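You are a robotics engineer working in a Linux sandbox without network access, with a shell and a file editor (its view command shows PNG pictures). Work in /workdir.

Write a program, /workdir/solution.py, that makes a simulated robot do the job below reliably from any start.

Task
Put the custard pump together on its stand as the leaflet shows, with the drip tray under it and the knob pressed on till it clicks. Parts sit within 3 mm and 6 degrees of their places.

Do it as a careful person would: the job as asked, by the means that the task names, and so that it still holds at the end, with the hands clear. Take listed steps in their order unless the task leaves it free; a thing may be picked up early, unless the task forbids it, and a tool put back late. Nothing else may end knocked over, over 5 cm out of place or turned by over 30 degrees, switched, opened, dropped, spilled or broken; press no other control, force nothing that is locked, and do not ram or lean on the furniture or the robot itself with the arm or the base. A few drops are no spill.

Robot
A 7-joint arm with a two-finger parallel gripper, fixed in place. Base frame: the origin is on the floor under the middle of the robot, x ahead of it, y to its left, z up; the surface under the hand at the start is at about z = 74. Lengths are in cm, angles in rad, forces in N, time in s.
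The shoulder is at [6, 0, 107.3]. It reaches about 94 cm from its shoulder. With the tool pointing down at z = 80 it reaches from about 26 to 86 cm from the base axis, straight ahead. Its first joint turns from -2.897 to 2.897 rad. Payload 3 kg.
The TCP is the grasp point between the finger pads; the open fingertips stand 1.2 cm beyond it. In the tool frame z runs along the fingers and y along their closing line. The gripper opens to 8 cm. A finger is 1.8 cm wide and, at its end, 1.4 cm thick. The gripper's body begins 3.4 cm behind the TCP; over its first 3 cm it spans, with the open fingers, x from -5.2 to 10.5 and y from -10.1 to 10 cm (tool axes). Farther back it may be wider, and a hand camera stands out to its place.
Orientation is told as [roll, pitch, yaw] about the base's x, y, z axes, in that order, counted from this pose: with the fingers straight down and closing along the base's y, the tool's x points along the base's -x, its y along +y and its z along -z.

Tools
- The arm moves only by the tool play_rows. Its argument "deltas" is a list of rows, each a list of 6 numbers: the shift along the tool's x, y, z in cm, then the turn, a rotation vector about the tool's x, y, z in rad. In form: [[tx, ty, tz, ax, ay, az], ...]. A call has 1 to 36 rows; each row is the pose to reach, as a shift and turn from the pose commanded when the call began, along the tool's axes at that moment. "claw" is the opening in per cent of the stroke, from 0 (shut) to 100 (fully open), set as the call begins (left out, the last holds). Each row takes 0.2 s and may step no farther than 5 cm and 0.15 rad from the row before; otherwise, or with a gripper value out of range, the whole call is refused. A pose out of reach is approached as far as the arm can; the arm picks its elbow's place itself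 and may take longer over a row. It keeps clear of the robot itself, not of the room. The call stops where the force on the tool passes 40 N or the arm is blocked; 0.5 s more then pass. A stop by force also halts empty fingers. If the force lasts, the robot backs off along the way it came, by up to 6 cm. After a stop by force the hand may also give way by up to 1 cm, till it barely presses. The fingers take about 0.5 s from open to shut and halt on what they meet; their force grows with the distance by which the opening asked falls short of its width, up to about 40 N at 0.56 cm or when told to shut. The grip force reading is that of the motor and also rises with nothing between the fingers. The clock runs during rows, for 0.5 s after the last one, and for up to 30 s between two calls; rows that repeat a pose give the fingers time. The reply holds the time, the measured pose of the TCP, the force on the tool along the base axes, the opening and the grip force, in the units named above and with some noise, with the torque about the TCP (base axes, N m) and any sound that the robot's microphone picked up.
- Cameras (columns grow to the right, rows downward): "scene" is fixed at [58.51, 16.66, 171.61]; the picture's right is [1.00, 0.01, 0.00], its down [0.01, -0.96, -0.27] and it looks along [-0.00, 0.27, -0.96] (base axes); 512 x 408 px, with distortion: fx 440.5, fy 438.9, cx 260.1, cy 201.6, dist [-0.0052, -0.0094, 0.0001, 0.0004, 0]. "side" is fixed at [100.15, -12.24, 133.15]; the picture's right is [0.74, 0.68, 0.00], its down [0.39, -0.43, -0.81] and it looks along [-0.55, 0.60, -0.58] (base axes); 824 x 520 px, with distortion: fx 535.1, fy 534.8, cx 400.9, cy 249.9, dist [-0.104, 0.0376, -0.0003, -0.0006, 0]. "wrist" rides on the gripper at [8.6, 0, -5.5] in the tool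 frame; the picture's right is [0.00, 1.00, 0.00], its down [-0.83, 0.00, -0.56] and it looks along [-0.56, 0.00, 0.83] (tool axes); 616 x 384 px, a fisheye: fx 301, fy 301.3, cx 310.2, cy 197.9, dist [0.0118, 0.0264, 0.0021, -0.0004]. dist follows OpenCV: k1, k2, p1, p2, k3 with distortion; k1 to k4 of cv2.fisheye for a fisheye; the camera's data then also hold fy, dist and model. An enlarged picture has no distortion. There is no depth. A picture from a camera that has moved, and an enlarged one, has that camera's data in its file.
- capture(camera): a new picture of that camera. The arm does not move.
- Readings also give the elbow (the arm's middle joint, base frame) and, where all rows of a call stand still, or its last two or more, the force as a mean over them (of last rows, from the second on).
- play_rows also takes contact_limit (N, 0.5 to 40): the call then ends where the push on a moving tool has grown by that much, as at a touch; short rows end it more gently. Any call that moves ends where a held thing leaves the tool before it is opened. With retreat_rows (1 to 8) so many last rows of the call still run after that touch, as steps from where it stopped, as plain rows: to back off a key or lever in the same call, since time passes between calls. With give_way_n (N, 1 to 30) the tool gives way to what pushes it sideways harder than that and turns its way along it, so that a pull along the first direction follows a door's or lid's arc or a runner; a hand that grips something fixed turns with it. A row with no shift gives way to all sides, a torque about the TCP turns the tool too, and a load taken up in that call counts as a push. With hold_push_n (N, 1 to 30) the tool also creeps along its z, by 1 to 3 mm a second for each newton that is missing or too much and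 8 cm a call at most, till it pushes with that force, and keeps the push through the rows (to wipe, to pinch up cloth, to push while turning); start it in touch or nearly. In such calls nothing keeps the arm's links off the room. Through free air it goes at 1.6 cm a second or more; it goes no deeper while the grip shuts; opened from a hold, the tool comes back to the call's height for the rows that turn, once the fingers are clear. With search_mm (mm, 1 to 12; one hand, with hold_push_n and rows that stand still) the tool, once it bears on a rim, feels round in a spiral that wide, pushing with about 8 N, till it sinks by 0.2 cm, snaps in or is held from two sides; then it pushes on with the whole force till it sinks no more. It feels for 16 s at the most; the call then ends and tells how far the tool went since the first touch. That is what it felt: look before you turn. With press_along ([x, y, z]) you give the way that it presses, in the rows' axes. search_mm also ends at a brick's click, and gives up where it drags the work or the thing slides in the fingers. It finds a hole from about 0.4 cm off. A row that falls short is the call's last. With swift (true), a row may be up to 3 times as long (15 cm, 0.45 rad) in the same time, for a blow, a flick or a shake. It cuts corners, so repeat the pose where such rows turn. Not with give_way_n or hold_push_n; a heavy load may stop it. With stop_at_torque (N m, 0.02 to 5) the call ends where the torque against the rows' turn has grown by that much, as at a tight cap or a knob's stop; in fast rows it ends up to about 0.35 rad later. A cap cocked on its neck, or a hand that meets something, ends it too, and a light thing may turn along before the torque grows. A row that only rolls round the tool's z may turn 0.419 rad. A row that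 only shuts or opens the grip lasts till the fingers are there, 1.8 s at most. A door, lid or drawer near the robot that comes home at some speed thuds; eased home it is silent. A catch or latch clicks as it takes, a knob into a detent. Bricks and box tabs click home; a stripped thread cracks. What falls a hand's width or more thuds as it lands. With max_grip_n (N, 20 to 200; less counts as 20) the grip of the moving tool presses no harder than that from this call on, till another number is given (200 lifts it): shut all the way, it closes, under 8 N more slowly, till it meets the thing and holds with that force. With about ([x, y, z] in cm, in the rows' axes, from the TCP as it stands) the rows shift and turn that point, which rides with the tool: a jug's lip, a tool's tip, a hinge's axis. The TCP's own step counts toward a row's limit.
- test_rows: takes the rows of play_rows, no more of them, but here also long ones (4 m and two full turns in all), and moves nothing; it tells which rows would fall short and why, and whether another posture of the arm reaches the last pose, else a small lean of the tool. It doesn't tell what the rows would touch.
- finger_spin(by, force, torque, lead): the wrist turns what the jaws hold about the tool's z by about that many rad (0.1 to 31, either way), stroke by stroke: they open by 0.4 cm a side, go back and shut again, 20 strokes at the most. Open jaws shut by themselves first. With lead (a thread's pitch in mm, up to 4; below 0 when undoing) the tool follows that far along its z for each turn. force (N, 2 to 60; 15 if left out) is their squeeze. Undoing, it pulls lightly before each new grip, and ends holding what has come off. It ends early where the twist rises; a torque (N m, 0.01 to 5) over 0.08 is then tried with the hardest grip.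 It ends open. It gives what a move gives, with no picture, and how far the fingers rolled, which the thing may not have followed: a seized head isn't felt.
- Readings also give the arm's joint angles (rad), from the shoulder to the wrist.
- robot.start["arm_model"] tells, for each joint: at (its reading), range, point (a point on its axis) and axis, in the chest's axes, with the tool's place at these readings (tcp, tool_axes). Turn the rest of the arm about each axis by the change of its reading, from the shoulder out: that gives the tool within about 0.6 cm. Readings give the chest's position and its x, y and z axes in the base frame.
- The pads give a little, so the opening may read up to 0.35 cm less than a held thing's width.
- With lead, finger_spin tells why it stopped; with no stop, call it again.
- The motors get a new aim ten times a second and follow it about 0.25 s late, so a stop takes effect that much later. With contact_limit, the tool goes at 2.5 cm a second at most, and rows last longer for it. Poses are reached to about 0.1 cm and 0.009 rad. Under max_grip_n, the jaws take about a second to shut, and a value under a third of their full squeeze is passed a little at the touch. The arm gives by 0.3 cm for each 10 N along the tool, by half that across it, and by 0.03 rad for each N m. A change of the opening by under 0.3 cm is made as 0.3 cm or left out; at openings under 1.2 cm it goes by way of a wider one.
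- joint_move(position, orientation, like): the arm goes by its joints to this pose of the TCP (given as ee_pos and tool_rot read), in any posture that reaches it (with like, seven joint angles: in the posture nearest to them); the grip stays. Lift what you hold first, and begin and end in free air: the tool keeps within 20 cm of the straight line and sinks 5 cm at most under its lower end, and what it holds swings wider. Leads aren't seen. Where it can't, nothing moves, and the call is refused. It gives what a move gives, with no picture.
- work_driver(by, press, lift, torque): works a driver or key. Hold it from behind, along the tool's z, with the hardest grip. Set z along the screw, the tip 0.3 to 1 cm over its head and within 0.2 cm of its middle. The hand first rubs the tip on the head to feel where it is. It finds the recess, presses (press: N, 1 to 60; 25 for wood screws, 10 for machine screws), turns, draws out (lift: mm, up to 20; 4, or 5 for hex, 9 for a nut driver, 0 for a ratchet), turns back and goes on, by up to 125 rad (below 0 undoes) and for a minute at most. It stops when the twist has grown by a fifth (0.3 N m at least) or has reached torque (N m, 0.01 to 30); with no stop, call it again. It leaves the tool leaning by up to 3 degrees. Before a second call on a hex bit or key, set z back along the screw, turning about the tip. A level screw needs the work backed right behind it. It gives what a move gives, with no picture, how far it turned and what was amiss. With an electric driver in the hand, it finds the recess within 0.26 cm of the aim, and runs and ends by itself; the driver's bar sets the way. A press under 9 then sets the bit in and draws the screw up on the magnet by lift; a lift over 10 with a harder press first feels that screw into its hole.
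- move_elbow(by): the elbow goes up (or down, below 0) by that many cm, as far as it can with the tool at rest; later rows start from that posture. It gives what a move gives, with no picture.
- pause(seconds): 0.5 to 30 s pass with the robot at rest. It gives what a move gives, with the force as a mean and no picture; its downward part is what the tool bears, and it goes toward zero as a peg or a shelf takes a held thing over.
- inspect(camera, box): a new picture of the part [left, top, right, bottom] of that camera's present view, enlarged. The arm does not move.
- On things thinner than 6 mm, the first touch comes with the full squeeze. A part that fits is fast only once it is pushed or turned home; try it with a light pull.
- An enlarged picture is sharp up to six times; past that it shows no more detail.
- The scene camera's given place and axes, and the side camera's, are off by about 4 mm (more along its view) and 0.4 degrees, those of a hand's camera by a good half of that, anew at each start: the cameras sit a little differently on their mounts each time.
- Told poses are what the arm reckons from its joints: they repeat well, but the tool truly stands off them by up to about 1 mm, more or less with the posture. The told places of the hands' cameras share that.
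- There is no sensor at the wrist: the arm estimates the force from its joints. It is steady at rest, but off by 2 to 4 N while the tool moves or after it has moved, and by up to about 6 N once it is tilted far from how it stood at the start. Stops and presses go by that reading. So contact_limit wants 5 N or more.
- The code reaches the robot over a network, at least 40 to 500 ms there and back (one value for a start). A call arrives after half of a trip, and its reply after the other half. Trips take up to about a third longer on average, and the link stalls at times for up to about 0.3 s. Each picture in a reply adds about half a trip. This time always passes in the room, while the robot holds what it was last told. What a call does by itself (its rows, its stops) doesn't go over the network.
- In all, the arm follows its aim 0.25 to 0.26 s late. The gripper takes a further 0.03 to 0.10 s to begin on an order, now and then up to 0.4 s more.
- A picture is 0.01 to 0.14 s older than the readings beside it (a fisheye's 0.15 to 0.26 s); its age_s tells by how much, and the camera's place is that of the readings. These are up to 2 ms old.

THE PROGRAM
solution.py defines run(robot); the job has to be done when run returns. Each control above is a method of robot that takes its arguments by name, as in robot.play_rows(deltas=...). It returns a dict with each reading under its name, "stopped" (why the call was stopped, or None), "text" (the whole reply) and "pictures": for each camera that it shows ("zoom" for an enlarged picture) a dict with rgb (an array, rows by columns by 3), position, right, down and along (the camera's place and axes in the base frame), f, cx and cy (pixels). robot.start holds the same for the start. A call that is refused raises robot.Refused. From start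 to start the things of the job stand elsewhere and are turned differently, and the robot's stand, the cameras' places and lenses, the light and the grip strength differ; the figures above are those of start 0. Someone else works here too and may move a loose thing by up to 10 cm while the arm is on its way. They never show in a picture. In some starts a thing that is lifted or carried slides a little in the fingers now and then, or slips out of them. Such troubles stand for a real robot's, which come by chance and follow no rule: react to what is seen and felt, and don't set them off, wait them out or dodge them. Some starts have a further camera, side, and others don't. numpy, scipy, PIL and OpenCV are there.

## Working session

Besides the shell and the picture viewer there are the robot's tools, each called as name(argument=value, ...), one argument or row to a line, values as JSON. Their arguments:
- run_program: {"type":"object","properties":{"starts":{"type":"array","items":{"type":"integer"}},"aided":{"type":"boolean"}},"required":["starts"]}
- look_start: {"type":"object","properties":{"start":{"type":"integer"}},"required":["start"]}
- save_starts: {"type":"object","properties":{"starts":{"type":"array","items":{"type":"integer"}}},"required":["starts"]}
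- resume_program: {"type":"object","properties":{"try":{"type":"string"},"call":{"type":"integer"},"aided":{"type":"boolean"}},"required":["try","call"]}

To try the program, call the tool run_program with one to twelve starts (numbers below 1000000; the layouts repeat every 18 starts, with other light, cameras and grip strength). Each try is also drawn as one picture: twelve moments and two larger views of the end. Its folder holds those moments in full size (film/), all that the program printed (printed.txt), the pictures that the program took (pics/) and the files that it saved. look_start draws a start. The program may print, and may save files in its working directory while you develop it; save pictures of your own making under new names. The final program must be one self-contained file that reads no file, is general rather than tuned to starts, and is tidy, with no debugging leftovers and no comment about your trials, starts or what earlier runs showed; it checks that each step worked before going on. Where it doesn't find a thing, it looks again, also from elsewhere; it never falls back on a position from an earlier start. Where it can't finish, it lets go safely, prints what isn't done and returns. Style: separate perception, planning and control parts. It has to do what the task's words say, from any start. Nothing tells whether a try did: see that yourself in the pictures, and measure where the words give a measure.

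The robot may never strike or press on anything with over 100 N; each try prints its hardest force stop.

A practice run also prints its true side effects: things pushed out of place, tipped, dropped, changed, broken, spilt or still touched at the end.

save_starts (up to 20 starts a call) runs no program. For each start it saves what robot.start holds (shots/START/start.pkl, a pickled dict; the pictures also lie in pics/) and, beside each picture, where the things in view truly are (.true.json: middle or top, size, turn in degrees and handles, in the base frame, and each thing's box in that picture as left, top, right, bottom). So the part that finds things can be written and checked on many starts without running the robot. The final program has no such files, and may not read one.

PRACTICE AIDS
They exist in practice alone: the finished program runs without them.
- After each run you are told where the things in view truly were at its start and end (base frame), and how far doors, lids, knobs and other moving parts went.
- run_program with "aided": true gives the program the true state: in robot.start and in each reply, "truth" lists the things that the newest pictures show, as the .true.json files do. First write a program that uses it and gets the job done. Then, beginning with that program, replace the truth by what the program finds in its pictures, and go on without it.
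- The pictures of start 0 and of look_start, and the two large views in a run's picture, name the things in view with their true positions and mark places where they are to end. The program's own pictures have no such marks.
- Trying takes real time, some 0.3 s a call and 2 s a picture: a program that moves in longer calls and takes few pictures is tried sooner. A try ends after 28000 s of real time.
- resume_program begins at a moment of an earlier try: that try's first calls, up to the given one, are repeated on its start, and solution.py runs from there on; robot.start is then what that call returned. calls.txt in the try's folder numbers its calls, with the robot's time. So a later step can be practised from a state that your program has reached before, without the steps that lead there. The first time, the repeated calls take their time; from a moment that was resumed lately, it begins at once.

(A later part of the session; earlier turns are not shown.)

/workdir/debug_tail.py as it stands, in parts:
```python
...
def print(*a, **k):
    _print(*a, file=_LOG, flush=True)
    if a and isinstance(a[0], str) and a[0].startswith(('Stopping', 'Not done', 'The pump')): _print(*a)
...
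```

run_program(
  starts=[19,21,26,23],
  aided=true,
)

```text
start 19: the program ran to its end; ended at 196 s after 109 calls; force stops 0; side effects: none; picture: runs/031_start19/film.png
truly, at the start (base frame, cm): custard pump stand middle [58.8, 44.6, 77.8], turned -45.0 degrees; drip tray middle [48.2, 29.8, 74.9], turned -65.0 degrees; pump nozzle middle [49.0, 50.4, 76.4], turned -123.0 degrees; seal ring middle [62.2, 25.5, 74.4], turned -151.0 degrees; pump barrel middle [83.4, 30.3, 76.6], turned 99.0 degrees; plunger spring middle [62.5, 16.6, 75.3], turned 162.0 degrees; custard hopper middle [43.6, 59.8, 77.6], turned -59.0 degrees; pump plunger middle [70.6, 31.3, 80.1], turned -40.0 degrees; custard sieve middle [27.2, 54.1, 75.0], turned -74.0 degrees; hopper lid middle [37.4, 40.5, 75.3], turned -93.0 degrees; plunger knob middle [68.5, 21.3, 75.3], turned -179.0 degrees
truly, at the end (base frame, cm): custard pump stand middle [58.8, 44.6, 77.8], turned -45.0 degrees; drip tray middle [56.3, 42.1, 76.4], turned -45.0 degrees; pump nozzle middle [57.4, 43.2, 81.4], turned 178.0 degrees; seal ring middle [57.4, 43.2, 82.0], turned -140.0 degrees; pump barrel middle [83.4, 30.3, 76.6], turned 99.0 degrees; plunger spring middle [62.5, 16.6, 75.3], turned 162.0 degrees; custard hopper middle [43.6, 59.8, 77.6], turned -59.0 degrees; pump plunger middle [70.6, 31.3, 80.1], turned -40.0 degrees; custard sieve middle [27.2, 54.1, 75.0], turned -74.0 degrees; hopper lid middle [37.4, 40.5, 75.3], turned -93.0 degrees; plunger knob middle [68.5, 21.3, 75.3], turned -179.0 degrees; pump parts holder middle [68.4, 33.1, 75.1], turned -40.0 degrees; custard pump leaflet middle [73.5, 59.9, 87.3], turned -44.0 degrees; tartlet middle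 [85.7, 17.1, 75.5], turned -125.0 degrees; tartlet middle [79.8, 11.2, 75.5], turned -175.0 degrees; narrow tray middle [82.7, 14.1, 74.4], turned -45.0 degrees

start 21: the program ran to its end; ended at 140 s after 89 calls; force stops 0; side effects: none; picture: runs/031_start21/film.png
truly, at the start (base frame, cm): custard pump stand middle [63.0, 49.1, 77.8], turned -38.0 degrees; drip tray middle [52.9, 29.5, 74.9], turned 10.0 degrees; pump nozzle middle [59.7, 18.5, 76.4], turned -129.0 degrees; seal ring middle [64.9, 21.0, 74.4], turned -3.0 degrees; pump barrel middle [73.1, 23.8, 76.6], turned -122.0 degrees; plunger spring middle [88.5, 33.4, 75.3], turned -1.0 degrees; custard hopper middle [52.0, 64.3, 77.6], turned 157.0 degrees; pump plunger middle [80.5, 38.1, 80.1], turned -13.0 degrees; custard sieve middle [31.9, 61.5, 75.0], turned -54.0 degrees; hopper lid middle [40.4, 46.7, 75.3], turned 68.0 degrees; plunger knob middle [65.8, 35.4, 75.3], turned -48.0 degrees
truly, at the end (base frame, cm): custard pump stand middle [63.0, 49.1, 77.8], turned -38.0 degrees; drip tray middle [60.8, 46.3, 76.4], turned -38.0 degrees; pump nozzle middle [61.8, 47.5, 81.4], turned -100.0 degrees; seal ring middle [64.8, 21.0, 74.4], turned -10.0 degrees; pump barrel middle [73.1, 23.8, 76.6], turned -122.0 degrees; plunger spring middle [88.5, 33.4, 75.3], turned -1.0 degrees; custard hopper middle [52.0, 64.3, 77.6], turned 157.0 degrees; pump plunger middle [80.5, 38.1, 80.1], turned -13.0 degrees; custard sieve middle [31.9, 61.5, 75.0], turned -54.0 degrees; hopper lid middle [40.4, 46.7, 75.3], turned 68.0 degrees; plunger knob middle [65.8, 35.4, 75.3], turned -48.0 degrees; tartlet middle [77.4, 8.8, 75.5], turned 135.0 degrees; tartlet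 middle [83.3, 14.7, 75.5], turned -175.0 degrees; narrow tray middle [86.3, 17.7, 74.4], turned -45.0 degrees; pump parts holder middle [77.8, 38.7, 75.1], turned -13.0 degrees; tartlet middle [89.2, 20.6, 75.5], turned -125.0 degrees
<run_path>.Trouble: the seal ring has slipped out of the fingers

start 26: the program ran to its end; ended at 143 s after 94 calls; force stops 0; side effects: none; picture: runs/031_start26/film.png
truly, at the start (base frame, cm): custard pump stand middle [59.7, 38.1, 77.8], turned -45.0 degrees; drip tray middle [56.8, 14.1, 74.9], turned 67.0 degrees; pump nozzle middle [45.4, 30.4, 76.4], turned 136.0 degrees; seal ring middle [64.2, 26.8, 74.4], turned -94.0 degrees; pump barrel middle [74.4, 12.3, 76.6], turned -113.0 degrees; plunger spring middle [41.4, 24.8, 75.3], turned -23.0 degrees; custard hopper middle [46.1, 56.9, 77.6], turned 119.0 degrees; pump plunger middle [77.6, 31.7, 80.1], turned -49.0 degrees; custard sieve middle [29.6, 51.3, 75.0], turned 17.0 degrees; hopper lid middle [37.9, 39.5, 75.3], turned -40.0 degrees; plunger knob middle [82.6, 26.1, 75.3], turned -80.0 degrees
truly, at the end (base frame, cm): custard pump stand middle [59.7, 38.1, 77.8], turned -45.0 degrees; drip tray middle [57.2, 35.6, 76.4], turned -45.0 degrees; pump nozzle middle [58.3, 36.6, 81.4], turned 122.0 degrees; seal ring middle [58.3, 36.6, 82.0], turned -51.0 degrees; pump barrel middle [74.4, 12.3, 76.6], turned -113.0 degrees; plunger spring middle [41.4, 24.8, 75.3], turned -23.0 degrees; custard hopper middle [46.1, 56.9, 77.6], turned 119.0 degrees; pump plunger middle [77.6, 31.7, 80.1], turned -49.0 degrees; custard sieve middle [29.6, 51.3, 75.0], turned 17.0 degrees; hopper lid middle [37.9, 39.5, 75.3], turned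 -40.0 degrees; plunger knob middle [82.6, 26.1, 75.3], turned -80.0 degrees; pump parts holder middle [75.8, 33.8, 75.1], turned -49.0 degrees; custard pump leaflet middle [83.1, 47.3, 87.3], turned -45.0 degrees; tartlet middle [85.7, 10.0, 75.5], turned -125.0 degrees; tartlet middle [79.8, 4.1, 75.5], turned -175.0 degrees; narrow tray middle [82.7, 7.1, 74.4], turned -45.0 degrees

start 23: the program ran to its end; ended at 181 s after 95 calls; force stops 0; side effects: none; picture: runs/031_start23/film.png
truly, at the start (base frame, cm): custard pump stand middle [63.6, 35.3, 77.8], turned -45.0 degrees; drip tray middle [62.8, 8.4, 74.9], turned 40.0 degrees; pump nozzle middle [70.2, 24.5, 76.4], turned -136.0 degrees; seal ring middle [76.5, 8.9, 74.4], turned 7.0 degrees; pump barrel middle [68.5, 13.9, 76.6], turned -47.0 degrees; plunger spring middle [54.6, 19.4, 75.3], turned -117.0 degrees; custard hopper middle [52.5, 51.3, 77.6], turned 114.0 degrees; pump plunger middle [81.0, 28.8, 80.1], turned -33.0 degrees; custard sieve middle [34.0, 43.3, 75.0], turned 7.0 degrees; hopper lid middle [43.7, 30.1, 75.3], turned -73.0 degrees; plunger knob middle [73.7, 17.0, 75.3], turned -72.0 degrees
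truly, at the end (base frame, cm): custard pump stand middle [63.6, 35.3, 77.8], turned -45.0 degrees; drip tray middle [61.2, 32.8, 76.4], turned -45.0 degrees; pump nozzle middle [62.2, 33.9, 81.4], turned -92.0 degrees; seal ring middle [62.2, 33.9, 82.0], turned 21.0 degrees; pump barrel middle [68.5, 13.9, 76.6], turned -47.0 degrees; plunger spring middle [54.6, 19.4, 75.3], turned -117.0 degrees; custard hopper middle [52.5, 51.3, 77.6], turned 114.0 degrees; pump plunger middle [81.0, 28.8, 80.1], turned -33.0 degrees; custard sieve middle [34.0, 43.3, 75.0], turned 7.0 degrees; hopper lid middle [43.7, 30.1, 75.3], turned -73.0 degrees; plunger knob middle [73.7, 17.0, 75.3], turned -72.0 degrees; pump parts holder middle [78.6, 30.3, 75.1], turned -33.0 degrees; custard pump leaflet middle [83.2, 51.1, 87.3], turned -37.0 degrees; tartlet middle [89.2, 6.5, 75.5], turned -125.0 degrees; tartlet middle [95.2, 12.4, 75.5], turned -75.0 degrees; narrow tray middle [86.3, 3.5, 74.4], turned -45.0 degrees
```

```bash
cd /workdir && for s in 19 21 26 23; do awk '/^FIT seal ring/{f=1} /^FIT barrel/{f=0} f' runs/031_start$s/log.txt | grep -v "find wide\|find zoom\|placed\|^  File\|^    [ ~^a-z]\|inspect\|joint" | cut -c1-170 | tail -n +7 | head -28; echo; done
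```

```text
  #81 play_[11] {'contact_limit': 7} t151 [61.59, 26.69, 75.58] F[1.0, 0.7, -0.1] w1.41/0 q3=0.02 
  #82 play_[1] {'claw': 0.0} t152 [61.58, 26.69, 75.58] F[1.2, 0.8, -0.2] w0.84/41 q3=0.02 
   shares red [0.21 0.66 0.8 ]
   held seal ring 0.50/0.00 slid [-0.06 -0.   -0.06] turn [ 0.06  0.24 -0.01] err [ 0.06 -0.03  0.05] tilt 0.3/0 nom err [ 0.01 -0.06 -0.01] 
  #84 play_[6]  t155 [61.54, 26.68, 79.07] F[0.0, 2.0, -1.0] w0.84/42 q3=0.02 
  #85 play_[12]  t158 [57.98, 45.64, 89.34] F[-0.1, 0.6, -1.6] w0.84/41 q3=0.12 
   shares red [0.23 0.35 0.76]
   held seal ring 0.38/0.50 slid [ 0.13 -0.01 -0.09] turn [0.   0.04 0.  ] err [-0.02 -0.16  0.11] tilt 0.2/0 nom err [ 0.01 -0.11 -0.05] 
   resting nozzle 0.50 moved [0.01 0.02 0.02] err [ 0.07 -0.06 -0.02] tilt 0.0/0
  #88 play_[4]  t162 [56.62, 44.3, 89.27] F[0.5, 1.0, 0.4] w0.84/40 q3=0.13 
  #89 play_[5]  t164 [56.63, 44.3, 85.88] F[0.4, 2.3, -0.3] w0.84/41 q3=0.12 
  #90 play_[7] {'contact_limit': 7} t166 [56.63, 44.3, 85.27] F[-0.2, 0.9, 0.4] w0.84/41 q3=0.12 stopped in row 7: CONTACT
  #91 play_[4] {'contact_limit': 7} t167 [56.63, 44.29, 85.26] F[-0.6, 1.0, 0.9] w0.84/42 q3=0.12 stopped in row 4: CONTACT
  #92 play_[6]  t169 [56.63, 44.34, 89.21] F[-1.1, 0.9, -1.3] w0.84/41 q3=0.13 
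  #93 play_[4]  t171 [58.03, 45.8, 89.21] F[-0.3, 0.3, -1.8] w0.84/42 q3=0.13 
   shares red [0.22 0.38 0.78]
   held seal ring 0.38/0.38 slid [-0.04 -0.01  0.01] turn [-0.    0.03 -0.  ] err [-0.04 -0.08  0.06] tilt 0.3/0 nom err [-0.12 -0.15  0.01] 
   resting nozzle 0.51 moved [0.01 0.02 0.02] err [ 0.08 -0.05  0.  ] tilt 0.0/0
  #96 play_[4]  t174 [56.65, 44.35, 89.26] F[0.5, 1.4, -1.4] w0.84/41 q3=0.13 
  #97 play_[5]  t176 [56.64, 44.36, 85.85] F[0.1, 0.9, -0.7] w0.84/41 q3=0.13 
  #98 play_[7] {'contact_limit': 7} t178 [56.64, 44.3, 85.24] F[-0.4, 1.2, 0.3] w0.84/41 q3=0.12 stopped in row 5: CONTACT
  #99 play_[3] {'contact_limit': 7} t180 [56.63, 44.28, 85.22] F[-0.9, 1.1, 0.4] w0.84/41 q3=0.13 stopped in row 3: CONTACT
  #100 play_[7]  t182 [56.6, 44.25, 89.25] F[1.2, 2.1, -1.7] w0.84/41 q3=0.13 
  #101 play_[4]  t184 [58.05, 45.72, 89.22] F[-0.9, 0.1, -0.4] w0.84/41 q3=0.13 
   shares red [0.19 0.41 0.79]
   held seal ring 0.42/0.38 slid [-0.14  0.01  0.12] turn [-0.   -0.19 -0.  ] err [ 0.04 -0.08 -0.03] tilt 0.1/0 nom err [-0.1  -0.23  0.02] 
   resting nozzle 0.50 moved [-0.    0.01  0.  ] err [ 0.08 -0.03  0.01] tilt 0.0/0
  #104 play_[4]  t187 [56.5, 44.21, 89.34] F[1.3, 2.0, -0.2] w0.84/41 q3=0.13 

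  #85 play_[11] {'contact_limit': 7} t134 [65.21, 19.73, 75.58] F[0.1, 0.5, 2.0] w1.43/0 q3=0.01 
  #86 play_[1] {'claw': 0.0} t135 [65.21, 19.73, 75.58] F[0.0, 0.5, 2.0] w0.86/29 q3=0.01 
   shares red [0.43 0.53 0.79]
   held seal ring 0.47/0.00 slid [ 0.07  0.03 -0.06] turn [-0.37  0.15 -0.01] err [-0.07 -0.01  0.03] tilt 0.2/0 nom err [-0.   -0.01 -0.03] 
  #88 play_[6]  t138 [65.18, 19.73, 79.06] F[-0.2, 0.2, -1.2] w0.86/29 q3=0.01 
  #89 play_[14]  t139 [65.2, 20.19, 89.15] F[0.8, 0.9, 0.0] w0.00/21 q3=0.02 stopped in row 5: the held thing left the tool; the commanded pose is now the measured one
Traceback (most recent call last):
<run_path>.Trouble: the seal ring has slipped out of the fingers

real time 128 cpu 22

  #82 play_[11] {'contact_limit': 7} t126 [63.79, 25.46, 75.64] F[-0.2, -1.9, 1.3] w1.44/0 q3=-0.00 
  #83 play_[1] {'claw': 0.0} t127 [63.79, 25.46, 75.64] F[-0.4, -1.4, 1.6] w0.86/31 q3=-0.00 
   shares red [0.47 0.7  0.79]
   held seal ring 0.47/0.00 slid [ 0.01 -0.   -0.05] turn [ 0.03  0.21 -0.  ] err [-0.09  0.02  0.04] tilt 0.2/0 nom err [-0.08  0.02 -0.01] 
  #85 play_[6]  t130 [63.76, 25.51, 79.06] F[-1.3, -0.6, -0.2] w0.86/31 q3=-0.00 
  #86 play_[14]  t133 [58.9, 35.49, 89.41] F[-0.9, -1.3, 0.2] w0.84/31 q3=0.17 
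   shares red [0.5  0.42 0.79]
   held seal ring 0.41/0.47 slid [ 0.04  0.01 -0.04] turn [-0.    0.03  0.  ] err [-0.08 -0.04  0.04] tilt 0.4/0 nom err [-0.03 -0.02 -0.05] 
   resting nozzle 0.51 moved [-0.04  0.    0.03] err [-0.11  0.03  0.  ] tilt 0.0/0
  #89 play_[4]  t135 [58.9, 35.48, 89.42] F[-1.2, -1.1, 0.3] w0.84/31 q3=0.17 
  #90 play_[5]  t137 [58.86, 35.48, 86.04] F[-0.9, -2.2, 0.6] w0.84/31 q3=0.16 
  #91 play_[7] {'contact_limit': 7} t139 [58.95, 35.41, 84.99] F[-0.7, -0.1, 1.4] w0.84/31 q3=0.15 
  #92 play_[1] {'claw': 18.12} t140 [58.94, 35.41, 84.98] F[-0.9, -1.0, 0.4] w1.44/0 q3=0.15 
  #93 play_[8]  t142 [58.91, 35.41, 91.95] F[-1.6, -2.1, 0.6] w1.44/0 q3=0.18 
   seated seal ring 0.53 off seat [ 0.06 -0.04  0.07] err [-0.06 -0.01  0.05] tilt 0.3/0
   HOME True seal ring [58.3, 36.6, 82.0] [81.6, 82.4] 0
real time 137 cpu 25

  #83 play_[11] {'contact_limit': 7} t160 [76.08, 10.15, 75.63] F[-0.8, -1.0, 2.2] w1.40/0 q3=0.01 
  #84 play_[1] {'claw': 0.0} t161 [76.08, 10.15, 75.65] F[-0.6, -1.0, 2.1] w0.86/39 q3=0.01 
   shares red [0.2  0.49 0.76]
   held seal ring 0.49/0.00 slid [ 0.06  0.01 -0.06] turn [0.2  0.12 0.01] err [-0.07  0.01  0.02] tilt 0.2/0 nom err [-0.01  0.01 -0.03] 
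  #86 play_[6]  t164 [76.08, 10.15, 79.12] F[-0.8, -0.8, -1.4] w0.86/39 q3=0.01 
  #87 play_[15]  t168 [61.45, 34.99, 89.49] F[-0.1, -0.5, 0.7] w0.86/39 q3=0.14 
   shares red [0.22 0.36 0.78]
   held seal ring 0.41/0.49 slid [ 0.02  0.   -0.01] turn [-0.   -0.06  0.  ] err [-0.08 -0.02 -0.03] tilt 0.1/0 nom err [-0.01  0.01 -0.1 ] 
   resting nozzle 0.51 moved [0.01 0.06 0.01] err [-0.01 -0.   -0.04] tilt 0.0/0
  #90 play_[4]  t172 [61.46, 34.97, 89.49] F[0.0, -0.4, 0.6] w0.86/39 q3=0.14 
  #91 play_[5]  t174 [61.47, 35.01, 86.08] F[-0.7, -0.8, 1.3] w0.86/39 q3=0.13 
  #92 play_[7] {'contact_limit': 7} t176 [61.51, 35.14, 85.05] F[-0.3, 0.0, 1.2] w0.86/39 q3=0.13 
  #93 play_[1] {'claw': 18.12} t178 [61.51, 35.14, 85.06] F[-0.3, 0.0, 1.3] w1.46/0 q3=0.13 
  #94 play_[8]  t180 [61.45, 35.08, 92.11] F[-0.7, 0.4, -1.6] w1.46/0 q3=0.14 
   seated seal ring 0.51 off seat [-0.04  0.05  0.06] err [-0.05  0.05  0.01] tilt 0.3/0
   HOME True seal ring [62.2, 33.9, 82.0] [81.6, 82.4] 0
real time 158 cpu 26
```

```bash
cd /workdir && python3 - <<'E'
import glob,re,numpy as np
for f in sorted(glob.glob('runs/02[0-6]_start*/log.txt')):
    out=[]
    for l in open(f,errors='ignore'):
        m=re.match(r'\s+held (.*?) (\d\.\d\d)/(\d\.\d\d) slid \[(.*?)\] turn \[(.*?)\].*nom err \[(.*?)\]',l)
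        if m and float(m[3])>0:
            sl=np.array(m[4].split(),float); tn=np.array(m[5].split(),float)
            if np.linalg.norm(sl)>0.15 or np.linalg.norm(tn)>1.5: out.append('%s z%.2f x%.2f r%.0f'%(m[1].split()[-1],sl[2],sl[0],tn[1]))
        if 'has slipped' in l: out.append('OUT:'+l.split('the ')[1].split(' has')[0].split()[-1])
    if out: print(f[5:-8],'; '.join(out)[:330])
E
```

```text
020_start1 OUT:part; OUT:part
020_start2 tray z0.01 x-0.15 r-1; ring z0.57 x-0.81 r29; ring z-1.26 x-0.44 r28
020_start3 ring z0.20 x-0.01 r-0; sieve z0.30 x-0.00 r0
020_start4 ring z0.34 x0.01 r0
020_start5 OUT:part; OUT:part; OUT:part; OUT:part; OUT:part; knob z0.27 x-0.03 r-0
020_start6 OUT:part; OUT:part; OUT:part; OUT:part; knob z0.99 x-0.53 r1; knob z-0.17 x0.08 r3; OUT:part; OUT:part; OUT:part
020_start7 ring z0.42 x-0.03 r-0
021_start1 ring z0.46 x-0.23 r35
021_start17 ring z0.16 x0.02 r-0
021_start6 OUT:part
022_start5 OUT:part; tray z-3.50 x0.52 r-28
023_start10 ring z0.15 x-0.04 r-0
023_start11 tray z0.13 x-0.10 r0; ring z0.44 x-0.00 r-0
023_start12 ring z0.27 x0.18 r34
023_start14 tray z0.17 x-0.06 r0; OUT:part; OUT:part; OUT:part; ring z0.14 x-0.08 r-0
023_start15 ring z0.46 x0.05 r0
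023_start16 ring z0.32 x-0.11 r-1
023_start9 tray z-3.84 x-1.88 r-27
024_start15 OUT:part
025_start11 ring z0.26 x-0.01 r0; OUT:ring
026_start21 nozzle z0.21 x0.03 r0; OUT:spring
026_start23 tray z1.12 x0.29 r8; OUT:ring; OUT:barrel; OUT:knob
026_start24 hopper z0.12 x0.03 r0; OUT:hopper
026_start25 OUT:tray; OUT:tray
026_start27 tray z0.27 x0.09 r3
026_start29 tray z0.05 x-0.24 r-2; tray z0.45 x0.10 r4; tray z0.65 x-0.08 r5; tray z0.76 x-0.20 r5; tray z0.59 x-0.01 r4
```

```bash
cd /workdir && python3 - <<'E'
import glob,re,numpy as np,collections
Z={'drip tray':76.4,'nozzle':81.4,'seal ring':82.0,'barrel':85.0,'spring':85.1,'hopper':89.8,'plunger':92.0,'sieve':91.9,'lid':94.1,'knob':97.9}
good=collections.defaultdict(list); bad=[]
for f in sorted(glob.glob('runs/02[0-6]_start*/log.txt')):
    last=None
    for l in open(f,errors='ignore'):
        m=re.match(r'\s+seated (.*?) (-?\d\.\d\d) off seat \[(.*?)\]',l)
        if m: last=m
        m=re.match(r'\s+HOME (True|False) (.*?) \[(.*?)\] \[(.*?)\] (\d+)',l)
        if m and last and last[1]==m[2]:
            z=float(m[3].split(',')[2]); ok=abs(z-Z[m[2]])<0.16 and int(m[5])<9
            off=np.array(last[3].split(),float)
            if ok: good[m[2]].append((float(last[2]),np.linalg.norm(off[:2]),off[2],m[1]=='True'))
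            elif m[1]=='True' or np.linalg.norm(off)<0.35: bad.append((f[5:-8],m[2],m[1],last[2],off.round(2).tolist(),z,m[5]))
for k,v in good.items():
    v=np.array(v); print(k,len(v),'score %.2f %.2f %.2f'%tuple(np.percentile(v[:,0],[0,10,50])),'xy max %.2f z %.2f..%.2f'%(v[:,1].max(),v[:,2].min(),v[:,2].max()),'rejected',int((1-v[:,3]).sum()))
for b in bad: print(b)
E
```

```text
drip tray 21 score 0.42 0.43 0.44 xy max 0.19 z -0.00..0.10 rejected 0
nozzle 26 score 0.00 0.01 0.48 xy max 0.06 z -0.06..3.08 rejected 6
seal ring 10 score 0.49 0.50 0.52 xy max 0.12 z 0.04..0.10 rejected 0
barrel 11 score 0.45 0.48 0.51 xy max 0.10 z -0.05..0.04 rejected 0
hopper 12 score 0.43 0.44 0.45 xy max 0.10 z -0.07..0.03 rejected 0
plunger 13 score 0.36 0.41 0.43 xy max 0.21 z -0.06..0.07 rejected 0
sieve 12 score 0.25 0.27 0.29 xy max 0.12 z -0.14..0.02 rejected 0
lid 12 score 0.33 0.34 0.35 xy max 0.09 z -0.03..0.04 rejected 0
knob 13 score 0.46 0.48 0.55 xy max 0.12 z -0.02..0.10 rejected 0
('026_start18', 'seal ring', 'True', '0.19', [0.04, -0.03, 0.01], 83.4, '57')
('026_start18', 'barrel', 'True', '0.20', [-0.02, -0.02, -0.14], 84.2, '0')
('026_start18', 'barrel', 'False', '-0.00', [0.0, -0.0, 0.0], 75.7, '90')
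('026_start19', 'seal ring', 'True', '0.52', [-0.04, -0.02, 0.1], 82.0, '180')
('026_start20', 'seal ring', 'False', '0.07', [0.05, -0.04, 0.02], 83.4, '58')
('026_start20', 'seal ring', 'True', '0.18', [-0.03, 0.06, -0.02], 83.4, '57')
('026_start20', 'barrel', 'True', '0.21', [-0.02, -0.05, -0.13], 84.2, '0')
('026_start20', 'hopper', 'True', '0.21', [0.04, 0.04, -0.23], 89.0, '0')
('026_start20', 'sieve', 'True', '0.16', [0.01, 0.02, 0.12], 91.1, '1')
('026_start20', 'lid', 'True', '0.22', [0.01, -0.03, -0.18], 93.3, '0')
('026_start21', 'seal ring', 'True', '0.54', [-0.01, 0.03, -0.01], 82.0, '180')
('026_start23', 'barrel', 'True', '0.52', [-0.02, -0.09, 0.06], 85.0, '180')
('026_start24', 'seal ring', 'True', '0.16', [0.01, 0.01, -0.03], 83.4, '56')
('026_start24', 'barrel', 'False', '0.14', [-0.06, -0.08, -0.19], 84.2, '0')
('026_start24', 'barrel', 'True', '0.15', [-0.07, -0.03, -0.23], 84.2, '0')
('026_start24', 'barrel', 'False', '0.04', [-0.0, 0.0, -0.24], 84.2, '0')
```

```bash
cd /workdir && for s in 18 24; do n=$(grep -an "passed its limit" runs/026_start$s/log.txt | head -1 | cut -d: -f1); echo "== $s line $n"; head -$n runs/026_start$s/log.txt | grep -av "find wide\|find zoom\|inspect\|capture\|strays" | grep -av "^  #.*play_" | tail -26 | cut -c1-170; sed -n ${n}p runs/026_start$s/log.txt | cut -c1-200; done
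```

```text
== 18 line 1013
  #525 joint[0]  t996 [38.85, 42.73, 86.43] F[-1.0, -2.6, 0.7] w8.01/0 q3=0.01 
   fallen hopper 0.12 lead [38.8 42.7 74. ] err [-12.83  11.06 -10.41] tilt 178.3/10 cpu 18
  #528 joint[0]  t1023 [14.8, 41.09, 106.01] F[-0.5, -2.9, 0.3] w8.01/0 q3=-0.02 
EXAMINE hopper (after #534)
  #535 joint[0]  t1028 [24.8, 48.87, 105.98] F[-1.8, -1.9, 0.9] w8.01/0 q3=0.01 
  #536 joint[0]  t1030 [35.97, 53.79, 106.0] F[-0.6, -3.6, 1.6] w8.01/0 q3=-0.03 
  #537 joint[0]  t1031 [44.35, 55.89, 106.06] F[-1.3, -1.6, 0.2] w8.01/0 q3=-0.02 
  #540 joint[0]  t1039 [44.36, 55.91, 86.42] F[0.1, -2.8, 0.5] w8.01/0 q3=-0.00 
   fallen hopper 0.05 lead [44.3 55.9 74. ] err [ -8.03  21.83 -11.24] tilt 55.9/0 cpu 14
EXAMINE hopper (after #541)
  #542 joint[0]  t1054 [45.9, 47.86, 86.39] F[0.8, -1.9, 0.5] w8.01/0 q3=0.00 
  #543 joint[0]  t1055 [46.29, 40.1, 86.46] F[-2.1, 1.1, 1.2] w8.01/0 q3=0.01 
  #546 joint[0]  t1063 [46.28, 40.01, 94.36] F[-0.3, -2.4, 0.3] w8.01/0 q3=0.08 
   fallen hopper 0.06 lead [46.3 40.1 74. ] err [-1.02  6.05 -6.75] tilt 108.5/0 cpu 22
  #549 joint[0]  t1091 [43.86, 29.44, 105.97] F[0.1, -1.6, 0.7] w8.01/0 q3=0.04 
EXAMINE hopper (after #550)
  #551 joint[0]  t1094 [53.41, 36.56, 105.95] F[-1.9, -2.3, 1.5] w8.01/0 q3=0.04 
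  #552 joint[0]  t1096 [60.82, 41.97, 105.91] F[-0.7, -2.0, 0.3] w8.01/0 q3=0.04 
  #553 joint[0]  t1097 [65.08, 45.12, 105.95] F[-0.3, -3.4, 0.4] w8.01/0 q3=0.03 
  #556 joint[0]  t1105 [65.09, 45.06, 86.37] F[-0.8, -1.8, 1.2] w8.01/0 q3=-0.02 
   fallen hopper 0.00 lead [65.1 45.1 74. ] err [ 13.97   8.25 -10.75] tilt 62.4/0 cpu 13
EXAMINE hopper (after #557)
  #559 joint[0]  t1121 [58.85, 41.83, 91.38] F[-0.9, -1.0, 0.3] w8.01/0 q3=-0.02 
  #560 joint[0]  t1123 [51.6, 37.86, 92.61] F[11.1, 8.2, 21.3] w7.84/0 q3=-0.01 
  #561 joint[0]  t1124 [44.01, 32.99, 91.76] F[4.2, 1.4, 6.2] w7.94/0 q3=0.00 
  #562 joint[0]  t1126 [35.34, 26.89, 91.36] F[2.4, 1.8, -0.2] w7.94/0 q3=0.03 heard: thud, thud
  #563 play_[5]  t1127 [35.73, 27.39, 89.61] F[1.9, 0.3, -1.2] w7.94/0 q3=0.04 stops so far: 1, the hardest at 56 N | stopped in row 4: the force on the tool passed its limit at 56 N (the readings are
== 24 line 2348
   resting plunger 0.41 moved [-0. -0.  0.] err [-0.08  0.08 -0.12] tilt 0.0/0
   resting plunger 0.04 moved [-0.16 -0.3   0.  ] err [-4.32  3.46 -0.12] tilt 0.0/0
EXAMINE hopper (after #1320)
  #1321 joint[0]  t3293 [41.36, 25.7, 105.84] F[1.9, -1.6, 0.4] w8.00/0 q3=-0.01 
  #1322 joint[0]  t3295 [50.94, 32.54, 105.87] F[1.8, 2.1, 0.3] w8.00/0 q3=0.04 
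  #1323 joint[0]  t3297 [58.05, 37.68, 105.88] F[1.1, -1.1, -0.2] w8.00/0 q3=0.02 
  #1326 joint[0]  t3305 [58.08, 37.65, 98.39] F[1.3, -0.2, 0.8] w8.00/0 q3=0.04 
   fallen hopper 0.16 lead [58.  37.7 86. ] err [ 0.69 -0.37  0.87] tilt 11.0/0 cpu 20
EXAMINE hopper (after #1327)
  #1328 joint[0]  t3327 [52.38, 31.45, 98.41] F[2.2, -0.4, 0.0] w8.00/0 q3=0.02 
  #1329 joint[0]  t3328 [46.35, 25.71, 98.4] F[2.0, -2.0, 0.5] w8.00/0 q3=0.01 
  #1332 joint[0]  t3336 [46.37, 25.73, 86.24] F[2.3, 0.8, 1.0] w8.00/0 q3=-0.03 
   fallen hopper 0.03 lead [46.4 25.7 73.8] err [-12.53 -11.93 -11.49] tilt 169.0/0 cpu 11
  #1335 joint[0]  t3354 [15.17, 36.88, 105.89] F[2.8, 0.6, -0.4] w8.00/0 q3=0.05 
EXAMINE hopper (after #1340)
  #1341 joint[0]  t3361 [27.39, 52.28, 105.87] F[-0.6, -1.2, 2.3] w8.00/0 q3=-0.03 
  #1342 joint[0]  t3363 [37.61, 58.99, 105.84] F[1.5, 0.6, 1.3] w8.00/0 q3=-0.03 
  #1343 joint[0]  t3365 [44.85, 62.43, 105.92] F[0.9, 0.2, -0.1] w8.00/0 q3=0.00 
  #1344 joint[0]  t3366 [50.16, 63.41, 105.85] F[1.4, -0.4, -0.7] w8.00/0 q3=0.03 
  #1348 joint[0]  t3376 [51.01, 64.62, 88.74] F[0.8, -1.9, 1.6] w8.00/0 q3=-0.03 
   fallen hopper 0.03 lead [51.  64.6 73.8] err [-3.69 26.09 -9.62] tilt 96.5/0 cpu 12
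EXAMINE hopper (after #1350)
  #1352 joint[0]  t3394 [53.39, 57.81, 93.19] F[1.6, 0.6, 1.1] w8.00/0 q3=0.01 
  #1353 joint[0]  t3396 [55.35, 48.49, 93.15] F[2.6, -1.1, 1.4] w8.00/0 q3=0.02 
  #1354 joint[0]  t3398 [56.04, 37.8, 95.04] F[4.6, 16.0, 30.3] w7.80/0 q3=0.03 
  #1356 joint[0]  t3400 [55.65, 37.25, 95.37] F[1.2, -0.3, 0.6] w7.60/0 q3=0.00 stops so far: 1, the hardest at 97 N | stopped: the force on the tool passed its limit at 
  #1356 joint[0]  t3400 [55.65, 37.25, 95.37] F[1.2, -0.3, 0.6] w7.60/0 q3=0.00 stops so far: 1, the hardest at 97 N | stopped: the force on the tool passed its limit at 97 N (the readings are from af
```

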